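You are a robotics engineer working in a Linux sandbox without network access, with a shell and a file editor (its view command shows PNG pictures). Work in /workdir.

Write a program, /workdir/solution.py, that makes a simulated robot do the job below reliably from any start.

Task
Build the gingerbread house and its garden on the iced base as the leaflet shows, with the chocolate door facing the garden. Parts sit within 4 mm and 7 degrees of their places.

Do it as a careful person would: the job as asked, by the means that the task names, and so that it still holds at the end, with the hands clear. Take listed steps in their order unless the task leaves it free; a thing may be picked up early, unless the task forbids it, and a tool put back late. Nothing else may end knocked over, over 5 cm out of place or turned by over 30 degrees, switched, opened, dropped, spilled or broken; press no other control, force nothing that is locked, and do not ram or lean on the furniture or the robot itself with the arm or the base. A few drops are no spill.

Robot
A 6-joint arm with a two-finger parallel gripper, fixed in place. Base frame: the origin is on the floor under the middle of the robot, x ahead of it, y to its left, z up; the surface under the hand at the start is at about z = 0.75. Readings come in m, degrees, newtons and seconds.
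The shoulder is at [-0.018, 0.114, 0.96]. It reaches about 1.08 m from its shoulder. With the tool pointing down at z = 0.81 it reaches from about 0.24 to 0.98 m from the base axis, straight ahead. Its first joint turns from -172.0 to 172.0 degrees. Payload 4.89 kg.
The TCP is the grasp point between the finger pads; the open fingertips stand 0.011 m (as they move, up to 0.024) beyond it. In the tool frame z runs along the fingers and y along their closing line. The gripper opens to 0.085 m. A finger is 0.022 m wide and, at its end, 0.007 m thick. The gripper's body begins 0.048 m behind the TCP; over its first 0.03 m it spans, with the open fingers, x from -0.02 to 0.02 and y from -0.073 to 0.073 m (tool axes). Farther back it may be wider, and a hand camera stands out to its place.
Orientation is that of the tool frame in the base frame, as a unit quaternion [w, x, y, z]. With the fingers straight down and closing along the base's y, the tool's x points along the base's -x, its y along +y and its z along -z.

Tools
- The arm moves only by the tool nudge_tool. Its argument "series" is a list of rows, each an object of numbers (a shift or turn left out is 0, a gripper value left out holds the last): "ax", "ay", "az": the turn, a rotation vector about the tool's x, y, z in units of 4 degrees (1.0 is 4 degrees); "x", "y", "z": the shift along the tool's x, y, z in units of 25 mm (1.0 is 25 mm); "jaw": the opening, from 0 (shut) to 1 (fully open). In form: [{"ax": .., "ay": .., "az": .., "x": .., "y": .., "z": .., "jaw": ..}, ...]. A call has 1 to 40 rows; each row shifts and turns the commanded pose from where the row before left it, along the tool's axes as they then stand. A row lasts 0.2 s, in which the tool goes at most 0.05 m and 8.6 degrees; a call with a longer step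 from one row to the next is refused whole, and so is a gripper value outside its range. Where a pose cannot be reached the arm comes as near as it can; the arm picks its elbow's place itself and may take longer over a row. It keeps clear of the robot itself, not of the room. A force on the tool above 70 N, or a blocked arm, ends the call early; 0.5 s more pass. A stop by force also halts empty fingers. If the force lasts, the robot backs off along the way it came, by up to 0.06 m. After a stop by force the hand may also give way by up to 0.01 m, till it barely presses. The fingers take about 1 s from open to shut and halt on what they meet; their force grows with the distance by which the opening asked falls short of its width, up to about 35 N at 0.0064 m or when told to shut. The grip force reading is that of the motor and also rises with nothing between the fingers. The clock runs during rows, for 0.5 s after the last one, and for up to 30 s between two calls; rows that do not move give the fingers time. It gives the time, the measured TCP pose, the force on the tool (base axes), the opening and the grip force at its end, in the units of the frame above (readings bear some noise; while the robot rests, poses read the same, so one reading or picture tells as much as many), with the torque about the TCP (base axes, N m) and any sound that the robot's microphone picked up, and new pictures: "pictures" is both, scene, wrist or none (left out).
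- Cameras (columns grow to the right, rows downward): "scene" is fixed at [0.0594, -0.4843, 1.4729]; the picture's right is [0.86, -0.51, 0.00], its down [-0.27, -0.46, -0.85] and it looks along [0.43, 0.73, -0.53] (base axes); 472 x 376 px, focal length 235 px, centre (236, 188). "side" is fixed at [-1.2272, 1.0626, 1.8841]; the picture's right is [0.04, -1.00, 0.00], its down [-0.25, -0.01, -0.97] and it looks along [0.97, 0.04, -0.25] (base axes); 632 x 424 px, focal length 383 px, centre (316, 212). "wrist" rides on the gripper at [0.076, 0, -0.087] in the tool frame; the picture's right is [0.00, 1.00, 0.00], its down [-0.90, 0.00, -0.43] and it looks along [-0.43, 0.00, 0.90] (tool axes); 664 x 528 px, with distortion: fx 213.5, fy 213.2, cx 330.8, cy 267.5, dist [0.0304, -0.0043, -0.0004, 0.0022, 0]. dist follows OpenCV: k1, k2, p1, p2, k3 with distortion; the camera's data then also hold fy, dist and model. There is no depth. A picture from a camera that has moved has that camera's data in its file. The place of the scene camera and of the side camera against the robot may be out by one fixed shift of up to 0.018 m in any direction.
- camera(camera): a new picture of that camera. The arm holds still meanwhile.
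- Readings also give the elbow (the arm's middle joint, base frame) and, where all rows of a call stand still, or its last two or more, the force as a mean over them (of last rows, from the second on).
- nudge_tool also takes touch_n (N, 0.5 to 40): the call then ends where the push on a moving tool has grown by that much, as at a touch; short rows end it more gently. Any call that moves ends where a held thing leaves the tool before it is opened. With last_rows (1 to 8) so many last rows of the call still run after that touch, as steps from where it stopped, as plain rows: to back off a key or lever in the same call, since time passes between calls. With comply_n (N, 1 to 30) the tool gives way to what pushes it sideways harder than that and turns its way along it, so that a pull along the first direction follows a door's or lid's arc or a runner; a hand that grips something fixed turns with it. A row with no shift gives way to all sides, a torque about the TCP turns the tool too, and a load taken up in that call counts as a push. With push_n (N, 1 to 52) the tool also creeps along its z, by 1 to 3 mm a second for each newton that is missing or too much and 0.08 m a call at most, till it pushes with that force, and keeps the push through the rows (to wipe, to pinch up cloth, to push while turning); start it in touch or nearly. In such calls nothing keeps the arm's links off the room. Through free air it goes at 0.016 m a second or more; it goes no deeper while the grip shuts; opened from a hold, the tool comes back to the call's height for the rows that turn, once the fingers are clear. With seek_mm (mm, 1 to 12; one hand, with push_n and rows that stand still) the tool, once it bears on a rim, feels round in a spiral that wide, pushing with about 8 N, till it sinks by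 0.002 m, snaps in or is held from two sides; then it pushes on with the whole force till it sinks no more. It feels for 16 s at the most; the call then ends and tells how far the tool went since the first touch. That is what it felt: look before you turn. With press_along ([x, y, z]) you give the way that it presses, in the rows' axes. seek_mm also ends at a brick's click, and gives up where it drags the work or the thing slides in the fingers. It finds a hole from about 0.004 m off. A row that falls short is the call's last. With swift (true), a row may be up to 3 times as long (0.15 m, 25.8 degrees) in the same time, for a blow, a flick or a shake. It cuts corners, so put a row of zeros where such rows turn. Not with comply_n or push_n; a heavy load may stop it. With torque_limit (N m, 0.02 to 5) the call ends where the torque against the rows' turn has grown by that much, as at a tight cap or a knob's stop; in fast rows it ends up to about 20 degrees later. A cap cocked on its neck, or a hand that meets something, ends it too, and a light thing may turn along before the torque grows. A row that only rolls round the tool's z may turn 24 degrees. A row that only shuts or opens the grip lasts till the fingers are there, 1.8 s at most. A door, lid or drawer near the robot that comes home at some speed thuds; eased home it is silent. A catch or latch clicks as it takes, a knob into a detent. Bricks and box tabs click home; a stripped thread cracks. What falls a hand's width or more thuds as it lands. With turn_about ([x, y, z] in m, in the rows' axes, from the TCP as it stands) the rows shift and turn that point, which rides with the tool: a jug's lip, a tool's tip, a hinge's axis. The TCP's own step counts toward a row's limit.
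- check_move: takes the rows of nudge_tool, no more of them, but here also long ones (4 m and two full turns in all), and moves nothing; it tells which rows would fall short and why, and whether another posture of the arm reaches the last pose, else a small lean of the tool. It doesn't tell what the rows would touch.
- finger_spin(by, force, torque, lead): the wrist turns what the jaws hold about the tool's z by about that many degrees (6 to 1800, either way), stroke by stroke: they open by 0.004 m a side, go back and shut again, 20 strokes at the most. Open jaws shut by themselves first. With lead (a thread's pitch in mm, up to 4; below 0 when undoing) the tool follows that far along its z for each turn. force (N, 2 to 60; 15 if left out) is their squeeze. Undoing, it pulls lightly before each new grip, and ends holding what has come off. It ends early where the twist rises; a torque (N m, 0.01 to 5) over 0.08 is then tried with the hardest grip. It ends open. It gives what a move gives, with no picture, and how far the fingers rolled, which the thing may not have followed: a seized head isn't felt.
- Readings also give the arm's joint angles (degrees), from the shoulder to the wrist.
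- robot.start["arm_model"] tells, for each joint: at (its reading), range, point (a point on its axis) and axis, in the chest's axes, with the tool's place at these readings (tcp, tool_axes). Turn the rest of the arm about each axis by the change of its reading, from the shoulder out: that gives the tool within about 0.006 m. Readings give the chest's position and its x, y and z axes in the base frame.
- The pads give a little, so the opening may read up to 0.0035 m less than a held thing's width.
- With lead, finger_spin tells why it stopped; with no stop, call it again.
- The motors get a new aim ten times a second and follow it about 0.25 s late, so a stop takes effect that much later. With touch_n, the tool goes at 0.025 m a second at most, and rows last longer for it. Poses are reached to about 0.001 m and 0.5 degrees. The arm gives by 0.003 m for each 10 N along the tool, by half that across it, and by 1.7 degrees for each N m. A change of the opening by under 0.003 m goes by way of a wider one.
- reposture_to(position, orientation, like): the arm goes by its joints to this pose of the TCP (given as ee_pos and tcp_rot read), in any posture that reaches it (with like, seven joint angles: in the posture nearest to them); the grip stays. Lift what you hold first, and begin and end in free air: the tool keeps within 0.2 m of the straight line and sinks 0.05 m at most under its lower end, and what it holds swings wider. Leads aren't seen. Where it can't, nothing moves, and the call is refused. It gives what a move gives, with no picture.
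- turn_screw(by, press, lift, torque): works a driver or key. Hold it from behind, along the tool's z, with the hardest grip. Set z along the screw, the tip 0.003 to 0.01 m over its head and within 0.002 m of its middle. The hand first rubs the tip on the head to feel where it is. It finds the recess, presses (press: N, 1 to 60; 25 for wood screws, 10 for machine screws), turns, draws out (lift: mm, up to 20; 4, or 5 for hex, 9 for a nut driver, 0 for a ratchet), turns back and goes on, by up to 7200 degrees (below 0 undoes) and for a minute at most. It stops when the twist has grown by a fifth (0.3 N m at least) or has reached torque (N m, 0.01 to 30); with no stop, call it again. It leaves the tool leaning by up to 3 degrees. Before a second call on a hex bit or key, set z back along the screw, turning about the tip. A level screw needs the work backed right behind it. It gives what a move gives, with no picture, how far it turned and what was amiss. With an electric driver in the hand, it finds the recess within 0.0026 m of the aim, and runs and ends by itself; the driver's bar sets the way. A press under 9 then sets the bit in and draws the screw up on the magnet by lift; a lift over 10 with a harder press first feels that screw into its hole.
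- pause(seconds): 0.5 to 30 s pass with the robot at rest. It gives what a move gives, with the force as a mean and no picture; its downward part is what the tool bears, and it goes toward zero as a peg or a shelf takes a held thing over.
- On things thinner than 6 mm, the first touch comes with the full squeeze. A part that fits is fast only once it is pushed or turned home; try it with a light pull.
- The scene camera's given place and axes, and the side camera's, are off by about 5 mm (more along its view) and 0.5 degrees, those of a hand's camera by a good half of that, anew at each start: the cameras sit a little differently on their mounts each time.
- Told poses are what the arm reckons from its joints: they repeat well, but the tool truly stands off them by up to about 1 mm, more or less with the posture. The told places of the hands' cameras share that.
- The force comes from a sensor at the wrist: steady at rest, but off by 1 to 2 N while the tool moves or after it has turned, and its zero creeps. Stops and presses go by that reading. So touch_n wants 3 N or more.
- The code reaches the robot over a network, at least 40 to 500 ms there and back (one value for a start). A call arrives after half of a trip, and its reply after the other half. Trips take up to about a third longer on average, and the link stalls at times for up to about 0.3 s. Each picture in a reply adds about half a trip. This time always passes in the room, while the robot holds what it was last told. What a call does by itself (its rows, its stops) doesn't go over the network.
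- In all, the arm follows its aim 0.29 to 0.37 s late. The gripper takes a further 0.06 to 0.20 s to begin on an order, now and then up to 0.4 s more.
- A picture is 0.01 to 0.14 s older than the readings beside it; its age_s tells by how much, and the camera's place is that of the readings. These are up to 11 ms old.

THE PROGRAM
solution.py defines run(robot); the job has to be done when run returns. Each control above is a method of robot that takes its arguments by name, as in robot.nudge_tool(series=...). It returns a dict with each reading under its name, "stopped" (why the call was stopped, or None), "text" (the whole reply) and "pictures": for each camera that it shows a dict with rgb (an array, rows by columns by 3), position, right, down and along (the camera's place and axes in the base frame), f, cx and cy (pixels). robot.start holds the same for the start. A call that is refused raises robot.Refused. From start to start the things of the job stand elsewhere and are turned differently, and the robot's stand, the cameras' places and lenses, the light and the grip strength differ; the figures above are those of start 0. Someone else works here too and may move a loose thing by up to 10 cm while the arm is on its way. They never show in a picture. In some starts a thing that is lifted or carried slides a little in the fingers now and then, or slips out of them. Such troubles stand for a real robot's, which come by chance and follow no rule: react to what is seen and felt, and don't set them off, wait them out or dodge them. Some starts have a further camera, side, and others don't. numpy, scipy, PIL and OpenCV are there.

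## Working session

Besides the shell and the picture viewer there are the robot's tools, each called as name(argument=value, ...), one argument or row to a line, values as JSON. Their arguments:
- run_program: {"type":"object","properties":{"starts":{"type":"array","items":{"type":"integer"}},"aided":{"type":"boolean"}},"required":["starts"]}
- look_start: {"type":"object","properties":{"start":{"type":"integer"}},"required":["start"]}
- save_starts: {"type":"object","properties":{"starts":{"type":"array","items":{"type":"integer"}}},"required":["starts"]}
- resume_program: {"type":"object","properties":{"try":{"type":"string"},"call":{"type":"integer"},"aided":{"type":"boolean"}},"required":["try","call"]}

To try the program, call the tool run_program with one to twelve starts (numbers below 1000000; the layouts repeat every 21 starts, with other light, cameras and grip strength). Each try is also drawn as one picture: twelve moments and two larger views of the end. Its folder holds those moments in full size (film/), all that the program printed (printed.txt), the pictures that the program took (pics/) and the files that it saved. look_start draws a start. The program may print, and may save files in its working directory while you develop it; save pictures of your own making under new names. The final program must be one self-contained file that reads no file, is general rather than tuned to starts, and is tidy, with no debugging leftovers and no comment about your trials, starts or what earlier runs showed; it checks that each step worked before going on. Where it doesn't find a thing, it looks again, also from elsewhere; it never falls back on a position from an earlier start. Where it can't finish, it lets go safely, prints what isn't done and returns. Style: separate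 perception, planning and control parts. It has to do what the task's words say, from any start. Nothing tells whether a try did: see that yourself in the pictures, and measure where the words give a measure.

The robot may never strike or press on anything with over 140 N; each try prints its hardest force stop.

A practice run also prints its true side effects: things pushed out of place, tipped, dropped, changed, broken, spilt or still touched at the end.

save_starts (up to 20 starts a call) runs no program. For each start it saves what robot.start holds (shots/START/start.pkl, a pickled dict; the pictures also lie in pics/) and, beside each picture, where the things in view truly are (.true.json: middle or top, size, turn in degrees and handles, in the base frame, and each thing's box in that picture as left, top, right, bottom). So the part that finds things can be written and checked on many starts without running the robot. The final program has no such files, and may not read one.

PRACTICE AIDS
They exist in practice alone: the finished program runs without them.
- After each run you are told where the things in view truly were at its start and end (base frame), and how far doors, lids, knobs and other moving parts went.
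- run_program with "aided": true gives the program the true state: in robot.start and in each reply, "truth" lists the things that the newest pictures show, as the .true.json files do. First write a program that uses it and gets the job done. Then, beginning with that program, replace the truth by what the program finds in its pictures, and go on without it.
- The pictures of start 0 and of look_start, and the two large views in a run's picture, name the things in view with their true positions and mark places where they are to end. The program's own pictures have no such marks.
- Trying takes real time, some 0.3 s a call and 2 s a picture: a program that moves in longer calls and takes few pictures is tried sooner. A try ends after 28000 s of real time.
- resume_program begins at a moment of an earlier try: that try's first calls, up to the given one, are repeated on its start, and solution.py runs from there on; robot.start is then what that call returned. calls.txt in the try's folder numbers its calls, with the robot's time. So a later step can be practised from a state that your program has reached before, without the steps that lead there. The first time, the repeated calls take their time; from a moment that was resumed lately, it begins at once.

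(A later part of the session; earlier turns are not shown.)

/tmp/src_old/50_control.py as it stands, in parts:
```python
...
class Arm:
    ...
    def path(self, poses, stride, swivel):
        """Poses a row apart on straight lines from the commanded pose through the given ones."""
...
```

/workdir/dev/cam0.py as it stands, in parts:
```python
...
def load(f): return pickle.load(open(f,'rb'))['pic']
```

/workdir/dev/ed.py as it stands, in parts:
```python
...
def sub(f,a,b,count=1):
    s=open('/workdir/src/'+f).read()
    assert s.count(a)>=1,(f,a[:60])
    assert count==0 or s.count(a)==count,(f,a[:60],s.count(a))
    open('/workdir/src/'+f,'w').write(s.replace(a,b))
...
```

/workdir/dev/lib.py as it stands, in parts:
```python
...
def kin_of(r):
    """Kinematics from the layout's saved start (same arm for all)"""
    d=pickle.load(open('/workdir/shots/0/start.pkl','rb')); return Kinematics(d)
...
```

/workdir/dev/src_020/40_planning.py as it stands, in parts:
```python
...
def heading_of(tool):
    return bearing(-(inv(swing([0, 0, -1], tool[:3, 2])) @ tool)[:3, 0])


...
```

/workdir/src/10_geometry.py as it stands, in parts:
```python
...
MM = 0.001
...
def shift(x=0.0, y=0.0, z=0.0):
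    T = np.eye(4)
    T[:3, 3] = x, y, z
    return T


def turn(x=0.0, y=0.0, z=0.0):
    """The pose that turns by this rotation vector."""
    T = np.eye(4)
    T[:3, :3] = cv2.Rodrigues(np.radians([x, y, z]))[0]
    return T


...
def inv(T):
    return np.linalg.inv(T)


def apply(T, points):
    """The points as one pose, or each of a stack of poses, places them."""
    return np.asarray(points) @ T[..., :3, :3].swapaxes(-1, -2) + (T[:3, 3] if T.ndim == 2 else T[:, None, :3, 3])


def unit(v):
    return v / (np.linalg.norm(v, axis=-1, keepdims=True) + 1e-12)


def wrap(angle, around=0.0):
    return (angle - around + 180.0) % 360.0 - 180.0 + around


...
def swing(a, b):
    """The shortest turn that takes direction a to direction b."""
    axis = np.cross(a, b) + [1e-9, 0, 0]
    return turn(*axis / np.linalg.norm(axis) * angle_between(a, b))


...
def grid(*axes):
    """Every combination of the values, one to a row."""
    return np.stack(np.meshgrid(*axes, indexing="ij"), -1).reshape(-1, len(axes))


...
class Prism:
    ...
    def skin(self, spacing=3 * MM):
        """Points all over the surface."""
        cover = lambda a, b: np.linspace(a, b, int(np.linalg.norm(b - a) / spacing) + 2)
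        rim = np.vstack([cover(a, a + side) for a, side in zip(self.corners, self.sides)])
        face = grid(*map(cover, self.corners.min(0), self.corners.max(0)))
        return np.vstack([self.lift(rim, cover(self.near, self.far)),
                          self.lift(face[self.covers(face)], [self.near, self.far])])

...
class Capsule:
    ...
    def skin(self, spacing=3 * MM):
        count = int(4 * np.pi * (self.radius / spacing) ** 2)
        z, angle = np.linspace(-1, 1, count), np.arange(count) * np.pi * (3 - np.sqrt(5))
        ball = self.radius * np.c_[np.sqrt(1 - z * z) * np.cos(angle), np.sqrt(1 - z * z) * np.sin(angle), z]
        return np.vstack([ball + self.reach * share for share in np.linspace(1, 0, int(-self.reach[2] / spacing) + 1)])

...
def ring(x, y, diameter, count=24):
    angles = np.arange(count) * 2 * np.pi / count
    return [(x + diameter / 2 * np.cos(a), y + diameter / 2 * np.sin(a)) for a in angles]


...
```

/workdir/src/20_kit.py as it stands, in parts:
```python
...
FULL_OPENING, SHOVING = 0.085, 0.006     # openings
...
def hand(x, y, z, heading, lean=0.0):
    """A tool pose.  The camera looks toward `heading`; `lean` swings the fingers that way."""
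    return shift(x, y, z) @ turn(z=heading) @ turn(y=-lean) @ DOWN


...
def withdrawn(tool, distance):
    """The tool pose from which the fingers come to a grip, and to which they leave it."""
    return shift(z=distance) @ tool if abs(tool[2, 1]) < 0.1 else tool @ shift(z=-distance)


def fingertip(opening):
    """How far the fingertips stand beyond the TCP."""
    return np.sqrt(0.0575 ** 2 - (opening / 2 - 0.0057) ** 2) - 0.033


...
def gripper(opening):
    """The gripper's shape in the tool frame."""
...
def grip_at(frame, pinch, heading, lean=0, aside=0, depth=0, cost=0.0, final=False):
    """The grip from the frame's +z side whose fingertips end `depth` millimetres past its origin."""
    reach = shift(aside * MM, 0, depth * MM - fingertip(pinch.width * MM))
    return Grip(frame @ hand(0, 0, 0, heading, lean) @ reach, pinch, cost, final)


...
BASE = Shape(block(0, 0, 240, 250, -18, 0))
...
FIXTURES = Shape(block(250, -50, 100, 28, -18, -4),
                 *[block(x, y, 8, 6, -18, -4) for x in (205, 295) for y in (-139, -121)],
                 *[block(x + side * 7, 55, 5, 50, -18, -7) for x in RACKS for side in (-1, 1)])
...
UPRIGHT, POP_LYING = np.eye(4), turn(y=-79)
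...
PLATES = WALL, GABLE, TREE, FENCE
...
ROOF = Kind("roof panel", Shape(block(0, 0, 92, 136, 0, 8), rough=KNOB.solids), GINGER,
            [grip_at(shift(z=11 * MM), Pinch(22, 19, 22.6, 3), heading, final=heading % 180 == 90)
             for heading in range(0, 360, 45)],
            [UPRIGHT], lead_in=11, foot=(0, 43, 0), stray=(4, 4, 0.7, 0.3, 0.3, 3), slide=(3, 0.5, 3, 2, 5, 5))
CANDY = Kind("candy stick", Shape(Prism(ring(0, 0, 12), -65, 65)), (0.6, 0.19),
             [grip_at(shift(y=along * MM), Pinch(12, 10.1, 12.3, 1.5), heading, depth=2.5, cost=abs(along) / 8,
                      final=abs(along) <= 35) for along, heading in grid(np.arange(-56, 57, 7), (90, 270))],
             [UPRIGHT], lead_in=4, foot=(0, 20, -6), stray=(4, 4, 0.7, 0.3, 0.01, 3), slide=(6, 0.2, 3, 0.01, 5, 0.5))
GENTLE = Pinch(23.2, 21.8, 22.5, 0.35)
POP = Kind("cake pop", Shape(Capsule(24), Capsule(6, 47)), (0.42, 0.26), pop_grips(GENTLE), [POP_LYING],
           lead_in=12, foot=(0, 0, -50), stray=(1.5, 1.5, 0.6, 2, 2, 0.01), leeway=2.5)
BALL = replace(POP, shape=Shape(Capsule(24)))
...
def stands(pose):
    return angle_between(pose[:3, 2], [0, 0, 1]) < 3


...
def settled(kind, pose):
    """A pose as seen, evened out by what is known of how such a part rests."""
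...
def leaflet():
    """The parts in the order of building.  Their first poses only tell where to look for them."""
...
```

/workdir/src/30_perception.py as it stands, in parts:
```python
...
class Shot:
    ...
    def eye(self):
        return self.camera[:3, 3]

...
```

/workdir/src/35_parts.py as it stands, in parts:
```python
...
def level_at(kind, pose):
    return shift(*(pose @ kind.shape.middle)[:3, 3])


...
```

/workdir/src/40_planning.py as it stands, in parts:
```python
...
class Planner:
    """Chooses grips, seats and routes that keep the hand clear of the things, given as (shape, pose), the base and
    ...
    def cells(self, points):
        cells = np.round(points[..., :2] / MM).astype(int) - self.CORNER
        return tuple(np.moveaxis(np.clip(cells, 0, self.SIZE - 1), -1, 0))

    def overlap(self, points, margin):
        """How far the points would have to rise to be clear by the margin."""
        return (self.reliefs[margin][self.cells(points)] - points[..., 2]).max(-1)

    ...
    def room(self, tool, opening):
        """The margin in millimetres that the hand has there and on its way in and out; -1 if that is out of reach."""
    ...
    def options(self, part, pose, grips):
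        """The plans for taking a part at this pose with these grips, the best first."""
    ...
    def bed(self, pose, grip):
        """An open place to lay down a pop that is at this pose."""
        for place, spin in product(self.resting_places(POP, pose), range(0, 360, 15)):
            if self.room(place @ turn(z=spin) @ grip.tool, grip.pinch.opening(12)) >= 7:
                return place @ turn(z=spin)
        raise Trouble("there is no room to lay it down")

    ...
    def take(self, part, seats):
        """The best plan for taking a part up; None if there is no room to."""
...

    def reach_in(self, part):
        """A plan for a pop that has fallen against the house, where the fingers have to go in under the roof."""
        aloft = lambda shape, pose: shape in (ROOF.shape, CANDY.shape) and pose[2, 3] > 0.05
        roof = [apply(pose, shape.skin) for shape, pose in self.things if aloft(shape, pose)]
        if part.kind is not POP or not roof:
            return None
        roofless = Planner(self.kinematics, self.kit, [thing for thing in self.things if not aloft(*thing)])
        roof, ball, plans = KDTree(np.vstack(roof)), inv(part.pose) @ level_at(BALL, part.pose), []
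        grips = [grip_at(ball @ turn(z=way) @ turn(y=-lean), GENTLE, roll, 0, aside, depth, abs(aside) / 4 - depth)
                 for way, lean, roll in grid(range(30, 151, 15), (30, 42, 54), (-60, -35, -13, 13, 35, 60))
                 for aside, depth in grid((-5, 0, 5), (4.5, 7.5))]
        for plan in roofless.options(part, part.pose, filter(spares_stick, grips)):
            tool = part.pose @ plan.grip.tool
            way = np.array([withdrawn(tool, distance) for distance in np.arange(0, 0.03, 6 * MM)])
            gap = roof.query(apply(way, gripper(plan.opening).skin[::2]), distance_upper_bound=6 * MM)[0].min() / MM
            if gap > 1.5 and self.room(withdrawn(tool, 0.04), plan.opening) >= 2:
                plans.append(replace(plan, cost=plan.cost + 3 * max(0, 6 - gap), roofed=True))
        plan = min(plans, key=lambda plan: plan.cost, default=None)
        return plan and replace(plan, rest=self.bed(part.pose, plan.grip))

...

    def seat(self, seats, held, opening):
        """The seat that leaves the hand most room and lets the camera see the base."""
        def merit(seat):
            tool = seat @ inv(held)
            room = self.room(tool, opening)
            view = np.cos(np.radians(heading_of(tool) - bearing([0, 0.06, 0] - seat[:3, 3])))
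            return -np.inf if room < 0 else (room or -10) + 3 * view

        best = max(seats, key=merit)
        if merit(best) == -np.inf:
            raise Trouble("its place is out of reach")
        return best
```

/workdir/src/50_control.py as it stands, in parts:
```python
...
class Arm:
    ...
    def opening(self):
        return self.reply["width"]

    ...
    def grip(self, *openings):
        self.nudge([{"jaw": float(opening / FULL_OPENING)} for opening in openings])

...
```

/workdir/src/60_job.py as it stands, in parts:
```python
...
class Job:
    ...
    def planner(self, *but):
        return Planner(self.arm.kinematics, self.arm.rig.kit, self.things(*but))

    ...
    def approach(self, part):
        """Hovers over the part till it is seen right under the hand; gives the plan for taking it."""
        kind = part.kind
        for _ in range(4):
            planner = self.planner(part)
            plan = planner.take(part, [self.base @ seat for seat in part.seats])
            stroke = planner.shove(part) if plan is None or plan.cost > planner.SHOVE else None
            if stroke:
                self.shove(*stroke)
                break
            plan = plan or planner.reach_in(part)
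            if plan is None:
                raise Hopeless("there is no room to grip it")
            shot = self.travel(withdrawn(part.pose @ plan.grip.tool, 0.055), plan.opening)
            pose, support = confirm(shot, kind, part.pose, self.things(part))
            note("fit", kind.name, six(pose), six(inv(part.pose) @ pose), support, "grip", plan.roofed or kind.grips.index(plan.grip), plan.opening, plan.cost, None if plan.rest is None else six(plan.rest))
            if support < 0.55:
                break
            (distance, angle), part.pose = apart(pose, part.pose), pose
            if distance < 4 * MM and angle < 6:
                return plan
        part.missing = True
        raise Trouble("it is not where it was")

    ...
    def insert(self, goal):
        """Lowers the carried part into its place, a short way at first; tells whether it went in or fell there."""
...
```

View /tmp/a.png

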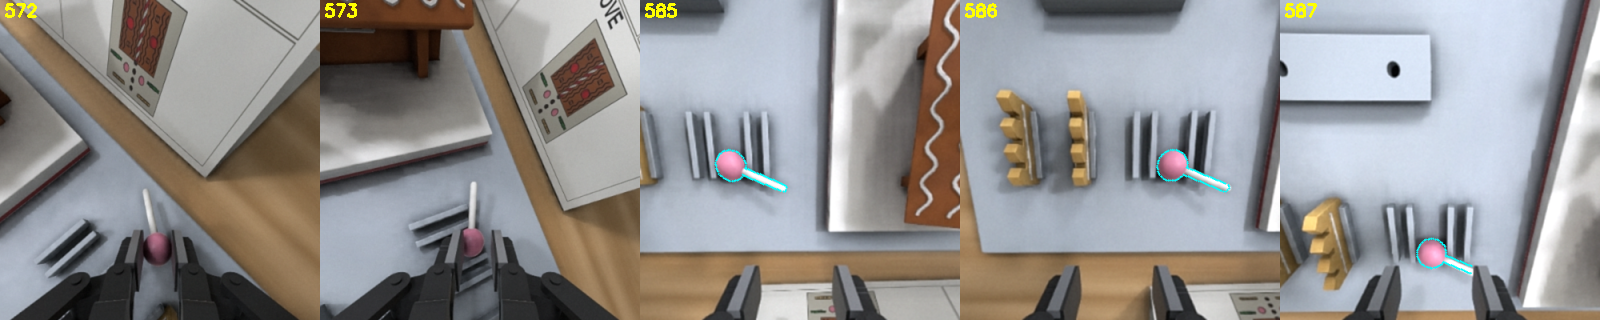

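```bash
cd /workdir/dev; cp -r ../src /tmp/src045; cat > /tmp/t.py <<'E'
from ed import *
s=open('/workdir/src/40_planning.py').read()
a=s.index('    def reach_in(self, part):'); b=s.index('    def seat(self, seats')
new='''    def improvise(self, part):
        """A plan for a pop that lies too awkwardly for its usual grips; the fingers may even go in under the roof."""
        if part.kind is not POP:
            return None
        aloft = lambda shape, pose: shape in (ROOF.shape, CANDY.shape) and pose[2, 3] > 0.05
        roofless = Planner(self.kinematics, self.kit, [thing for thing in self.things if not aloft(*thing)])
        roof = KDTree(np.vstack([np.empty((0, 3)), *(apply(pose, shape.skin) for shape, pose in self.things
                                                    if aloft(shape, pose))]))
        ball, plans = inv(part.pose) @ level_at(BALL, part.pose), []
        slants = [(0, 0), *grid((30, 42, 54), (-60, -35, -13, 13, 35, 60))]
        grips = [grip_at(ball @ turn(z=way) @ turn(y=-lean), GENTLE, roll, 0, aside, depth, abs(aside) / 4 + price)
                 for way, (lean, roll), aside, (depth, price)
                 in product(range(0, 360, 15), slants, (-5, 0, 5), ((7.5, 2), (4.5, 9)))]
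        for plan in roofless.options(part, part.pose, filter(spares_stick, grips))[:150]:
            tool = part.pose @ plan.grip.tool
            way = np.array([withdrawn(tool, distance) for distance in np.arange(0, 0.03, 6 * MM)])
            gap = roof.query(apply(way, gripper(plan.opening).skin[::2]), distance_upper_bound=6 * MM)[0].min() / MM
            if gap > 1.5 and self.room(withdrawn(tool, 0.04), plan.opening) >= 2:
                plans.append(replace(plan, cost=plan.cost + self.DETOUR + 3 * max(0, 6 - gap),
                                     roofed=self.room(tool, plan.opening) < 1))
        plan = min(plans, key=lambda plan: plan.cost, default=None)
        return plan and replace(plan, rest=self.bed(part.pose, plan.grip))

    def in_the_open(self, kind, pose):
        """Whether the fingers have ample room for one of the good grips on a part at this pose."""
        return any(self.room(pose @ grip.tool, grip.pinch.opening(12)) >= 4 for grip in kind.grips if grip.cost < 2)

    def shove(self, part, freeing):
        """Two tool poses between which the fingertips push a lying part toward the open, or, if `freeing`, right into
        it; None if they cannot."""
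        points = apply(part.pose, part.kind.shape.skin)
        height = points[:, 2].max() - self.floor[self.cells(points)].min()
        if height > 0.045 or stands(part.pose) and part.kind in PLATES:
            return None
        centre, strokes = part.pose[:3, 3] if part.kind is POP else points.mean(0), []
        grazing = np.clip(self.overlap(points, 1) + MM, 2 * MM, 8 * MM)
        for length, way in grid((0.02, 0.035, 0.055, 0.1), range(0, 360, 15)):
            frame = shift(*centre) @ turn(z=way)
            swept = points + np.arange(length, 4 * MM, -5 * MM)[:, None, None] * frame[:3, 0]
            if self.overlap(swept, 1).max() > grazing:
                continue
            if freeing and not self.in_the_open(part.kind, shift(*length * frame[:3, 0]) @ part.pose):
                continue
            around = swept[0].mean(0) + np.insert(ring(0, 0, 0.07, 12) + ring(0, 0, 0.16, 12), 2, 0, axis=1)
            crowding = np.clip(self.reliefs[7][self.cells(around)] - points[:, 2].min(), 0, 0.03).mean() / MM
            crowding += min((risk for margin, risk in self.RISKS.items() if self.overlap(swept[0], margin) < 2 * MM),
                            default=20)
            x, y, z = apply(inv(frame), points).T
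            for rise, heading in grid((0, 0.3, 0.55), range(0, 360, 90)):
                tip = rise * z.max()
                back = x[(np.abs(y) < 14 * MM) & (z > tip - 2 * MM)].min() - 14 * MM
                stroke = [frame @ hand(back + gone, 0, tip + fingertip(SHOVING), heading)
                          for gone in (0, length + 3 * MM)]
                strokes.append((crowding + 100 * length + 4 * rise + abs(wrap(way + heading - 80)) / 90, stroke))
        for least in (4, 1):
            for _, (start, end) in sorted(strokes, key=lambda entry: entry[0]):
                if all(self.room(tool, SHOVING) >= least for tool in np.linspace(start, end, 5)):
                    return start, end
        return None

    def next_move(self, part, seats):
        """Either a plan for taking a part up, or a shove for one that lies too tight: (plan, None) or (None, shove)."""
        plan = self.take(part, seats)
        if plan and plan.cost <= self.SHOVE:
            return plan, None
        stroke = self.shove(part, freeing=True)
        if stroke is None:
            plan = min(filter(None, [plan, self.improvise(part)]), key=lambda plan: plan.cost, default=None)
            stroke = None if plan else self.shove(part, freeing=False)
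        return (None, stroke) if stroke else (plan, None)

'''
open('/workdir/src/40_planning.py','w').write(s[:a]+new+s[b:])
sub('60_job.py','''            planner = self.planner(part)
            plan = planner.take(part, [self.base @ seat for seat in part.seats])
            stroke = planner.shove(part) if plan is None or plan.cost > planner.SHOVE else None
''','''            plan, stroke = self.planner(part).next_move(part, [self.base @ seat for seat in part.seats])
''')
sub('60_job.py','''            plan = plan or planner.reach_in(part)
''','')
sub('60_job.py','plan.roofed or kind.grips.index(plan.grip)','plan.grip in kind.grips and kind.grips.index(plan.grip)')
E
python3 - < /tmp/t.py
cat > /tmp/ev.py <<'E'
import sys; sys.path.insert(0,'/workdir/dev')
from lib import *
import lib; lib.note=lambda *a:0
from multiprocessing import Pool
kin=kin_of(None)
def lying(x,y,b,z=-6): return shift(x*MM,y*MM,z*MM)@turn(z=b)@POP_LYING
def first(lay):
    for d in sorted(glob.glob('/workdir/runs/0[23][0-9]_start*'))[::-1]:
        if int(d.split('start')[1])%21!=lay or not os.path.exists(d+'/calls.pkl'): continue
        c=next((c for c in pickle.load(open(d+'/calls.pkl','rb')) if len(c['parts'])==13 and c['parts'][9] is not None and c['parts'][10] is not None),None)
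        if c is not None and c['n']<=40: return c
def go(a):
    name,kit,pose,other=a
    parts=leaflet()
    for p in parts[:9]: p.pose=p.seats[0]
    p=parts[9]; p.pose=pose; th=[(BASE,np.eye(4)),(FIXTURES,np.eye(4))]+[(q.kind.shape,q.pose) for q in parts if not q.missing]
    if other is not None: th.append((POP.shape,other))
    P=Planner(kin,kit,th); out='%s %s:'%(name,(pose[:3,3]*1000).round())
    for _ in range(3):
        t=time.time(); plan,st=P.next_move(p,p.seats)
        if st:
            d=(st[1]-st[0])[:3,3]; out+=' SHOVE %s->%s h%.0f room %d (%.0fs)'%((st[0][:3,3]*1000).round(),(st[1][:3,3]*1000).round(),heading_of(st[0]),min(P.room(s,SHOVING) for s in st),time.time()-t); p.pose=shift(*d-unit(d)*0.003)@p.pose
        else:
            T=plan and p.pose@plan.grip.tool
            out+=' PLAN '+(('%.1f usual %s roofed %s open %s axis %s y %s ball %s'%(plan.cost,plan.grip in POP.grips,plan.roofed,plan.opening,T[:3,2],T[:3,1],inv(plan.grip.tool)[:3,3]*1000)) if plan else 'NONE')+' (%.0fs)'%(time.time()-t); break
    return out
if __name__=='__main__':
    cv2.setNumThreads(1); jobs=[]
    for lay,i in ((1,10),(2,9),(10,10),(12,10)):
        c=first(lay); jobs.append(('L%d'%lay,c['kit'],c['parts'][i],c['parts'][19-i]))
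    c=first(1); jobs.append(('L1 deep',c['kit'],shift(y=-0.03)@c['parts'][10],None))
    jobs.append(('263',pickle.load(open('/tmp/rig263.pkl','rb'))[0],pickle.load(open('/tmp/pose263.pkl','rb')),None))
    ball,tip=np.array([-43,-35,44]),np.array([-36,-58,0])
    jobs.append(('232',pickle.load(open('/tmp/rig232.pkl','rb'))[0],settled(POP,shift(*ball*MM)@swing([0,0,1],ball-tip)),None))
    with Pool(2) as pool:
        for o in pool.imap_unordered(go,jobs): print(o,flush=True)
E
time OMP_NUM_THREADS=1 OPENBLAS_NUM_THREADS=1 python3 /tmp/ev.py
```

```text
L1 [147.00  99.00  -6.00]: SHOVE [ 147.00   63.00   18.00]->[ 147.00  101.00   18.00] h90 room 12 (6s) PLAN 20.9 usual True roofed False open 0.0352 axis [ 0.15  0.34 -0.93] y [-0.92  0.40  0.00] ball [ 4.00 -0.00 16.70] (4s)
L2 [195.00 -25.00  -6.00]: SHOVE [217.00 -38.00  22.00]->[198.00 -27.00  22.00] h60 room 12 (15s) PLAN 1.5 usual True roofed False open 0.0352 axis [-0.59 -0.04 -0.81] y [-0.06  1.00 -0.00] ball [-4.00 -0.00 16.70] (1s)
L10 [ 199.00 -164.00   -6.00]: SHOVE [ 164.00 -155.00   18.00]->[ 186.00 -160.00   18.00] h75 room 7 (9s) PLAN 5.8 usual True roofed False open 0.0352 axis [-0.53  0.26 -0.81] y [ 0.45  0.89  0.00] ball [-4.00 -0.00 16.70] (1s)
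L12 [  64.00 -203.00  -13.00]: SHOVE [  73.00 -169.00   11.00]->[  67.00 -191.00   11.00] h75 room 12 (9s) PLAN 16.2 usual True roofed False open 0.0352 axis [-0.26 -0.53 -0.81] y [-0.86  0.51 -0.06] ball [-4.00 -0.00 16.70] (4s)
L1 deep [147.00  69.00  -6.00]: SHOVE [ 141.00   45.00   22.00]->[ 150.00   81.00   22.00] h75 room 4 (10s) PLAN 16.6 usual True roofed False open 0.0352 axis [-0.13  0.68 -0.72] y [-0.98 -0.18 -0.00] ball [  4.00   0.00  16.70] (4s)
263 [202.00  70.00  -7.00]: SHOVE [ 196.00   45.00   21.00]->[ 205.00   82.00   21.00] h75 room 12 (8s) PLAN 21.4 usual True roofed False open 0.0352 axis [-0.01 -0.15 -0.99] y [-0.68 -0.72  0.12] ball [-4.00  0.00 16.70] (2s)
232 [-43.00 -35.00  44.00]: PLAN 27.5 usual False roofed True open 0.0352 axis [-0.35  0.35 -0.87] y [-0.93 -0.23  0.29] ball [-4.99  0.01 16.69] (19s)
real	0m57.135s
user	1m36.049s
sys	0m0.554s
```

```bash
cd /workdir/dev; cat > /tmp/t.py <<'E'
from ed import *
sub('40_planning.py','''                back = x[(np.abs(y) < 14 * MM) & (z > tip - 2 * MM)].min() - 14 * MM
                stroke = [frame @ hand(back + gone, 0, tip + fingertip(SHOVING), heading)
                          for gone in (0, length + 3 * MM)]
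''','''                clear, touch = (x[(np.abs(y) < 14 * MM) & (z > tip + up)].min(initial=0) for up in (-2 * MM, MM))
                stroke = [frame @ hand(along, 0, tip + fingertip(SHOVING), heading)
                          for along in (clear - 14 * MM, touch - 11 * MM + length)]
''')
E
python3 - < /tmp/t.py; ./build.sh final; python3 /tmp/unused.py ../solution.py; awk 'length>120' ../solution.py
cat > /tmp/ev2.py <<'E'
exec(open('/tmp/ev.py').read().split("if __name__")[0])
def plate(a):
    i,pose=a; parts=leaflet()
    for p in parts[:i]: p.pose=p.seats[0]; p.missing=False
    p=parts[i]; p.pose=pose; th=[(BASE,np.eye(4)),(FIXTURES,np.eye(4))]+[(q.kind.shape,q.pose) for q in parts if not q.missing and q is not p]
    t=time.time(); P=Planner(kin,first(1)['kit'],th); plan,st=P.next_move(p,p.seats)
    return '%s %s %s (%.0fs)'%(p.kind.name,plan and round(plan.cost),st and [(s[:3,3]*1000).round() for s in st],time.time()-t)
def any_(a): return (plate if len(a)==2 else go)(a)
if __name__=='__main__':
    cv2.setNumThreads(1); jobs=[(11,shift(0.13,-0.1,-0.014)@turn(z=90)@turn(x=90)),(7,shift(0.148,-0.11,-0.014)@turn(z=180)@turn(x=90)),(6,shift(0.128,-0.02,-0.012)),(0,shift(-0.05,-0.13,-0.014)@turn(x=90))]
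    for lay,i in ((1,10),(2,9),(10,10),(12,10)):
        c=first(lay); jobs.append(('L%d'%lay,c['kit'],c['parts'][i],c['parts'][19-i]))
    c=first(1); jobs.append(('L1 part',c['kit'],shift(y=0.024)@c['parts'][10],None))
    jobs.append(('263',pickle.load(open('/tmp/rig263.pkl','rb'))[0],pickle.load(open('/tmp/pose263.pkl','rb')),None))
    with Pool(2) as pool:
        for o in pool.imap_unordered(any_,jobs): print(o[:170],flush=True)
E
time OMP_NUM_THREADS=1 OPENBLAS_NUM_THREADS=1 python3 /tmp/ev2.py
```

```text
arg contours grazing
fence 18 None (2s)
tree None [array([148.00, -14.00,  10.00]), array([ 148.00, -117.00,   10.00])] (5s)
candy stick None None (5s)
wall None [array([-129.00, -145.00,   10.00]), array([ -30.00, -171.00,   10.00])] (9s)
L1 [147.00  99.00  -6.00]: SHOVE [ 147.00   63.00   18.00]->[ 147.00  111.00   18.00] h90 room 12 (6s) PLAN 30.3 usual False roofed False open 0.0352 axis [ 0.00  0.67 -0
L2 [195.00 -25.00  -6.00]: SHOVE [217.00 -38.00  22.00]->[196.00 -26.00  22.00] h60 room 12 (15s) PLAN 1.5 usual True roofed False open 0.0352 axis [-0.59 -0.04 -0.81] y 
L10 [ 199.00 -164.00   -6.00]: SHOVE [ 164.00 -155.00   18.00]->[ 196.00 -163.00   18.00] h75 room 7 (9s) PLAN 16.8 usual True roofed False open 0.0352 axis [ 0.62 -0.31 
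L12 [  64.00 -203.00  -13.00]: SHOVE [  73.00 -169.00   11.00]->[  67.00 -193.00   11.00] h75 room 12 (9s) PLAN 16.2 usual True roofed False open 0.0352 axis [-0.26 -0.53
L1 part [147.00 123.00  -6.00]: PLAN 20.3 usual True roofed False open 0.0352 axis [ 0.00  0.00 -1.00] y [-0.81  0.58  0.00] ball [  6.00   0.00  15.20] (3s)
263 [202.00  70.00  -7.00]: SHOVE [ 196.00   45.00   21.00]->[ 206.00   83.00   21.00] h75 room 12 (8s) PLAN 21.4 usual True roofed False open 0.0352 axis [-0.01 -0.15 -0
real	0m54.520s
user	1m35.375s
sys	0m0.754s
```

```bash
cd /workdir/dev; cp ../solution.py final_046.py; python3 -c "import importlib.util as u; s=u.spec_from_file_location('s','/workdir/solution.py'); m=u.module_from_spec(s); import sys; sys.modules['s']=m; s.loader.exec_module(m); print(len(m.POP.grips))"; grep -n "note(\|_sys\|open(\|reach_in" ../solution.py
```

```text
270
1511:    def in_the_open(self, kind, pose):
1529:            if freeing and not self.in_the_open(part.kind, shift(*length * frame[:3, 0]) @ part.pose):
```

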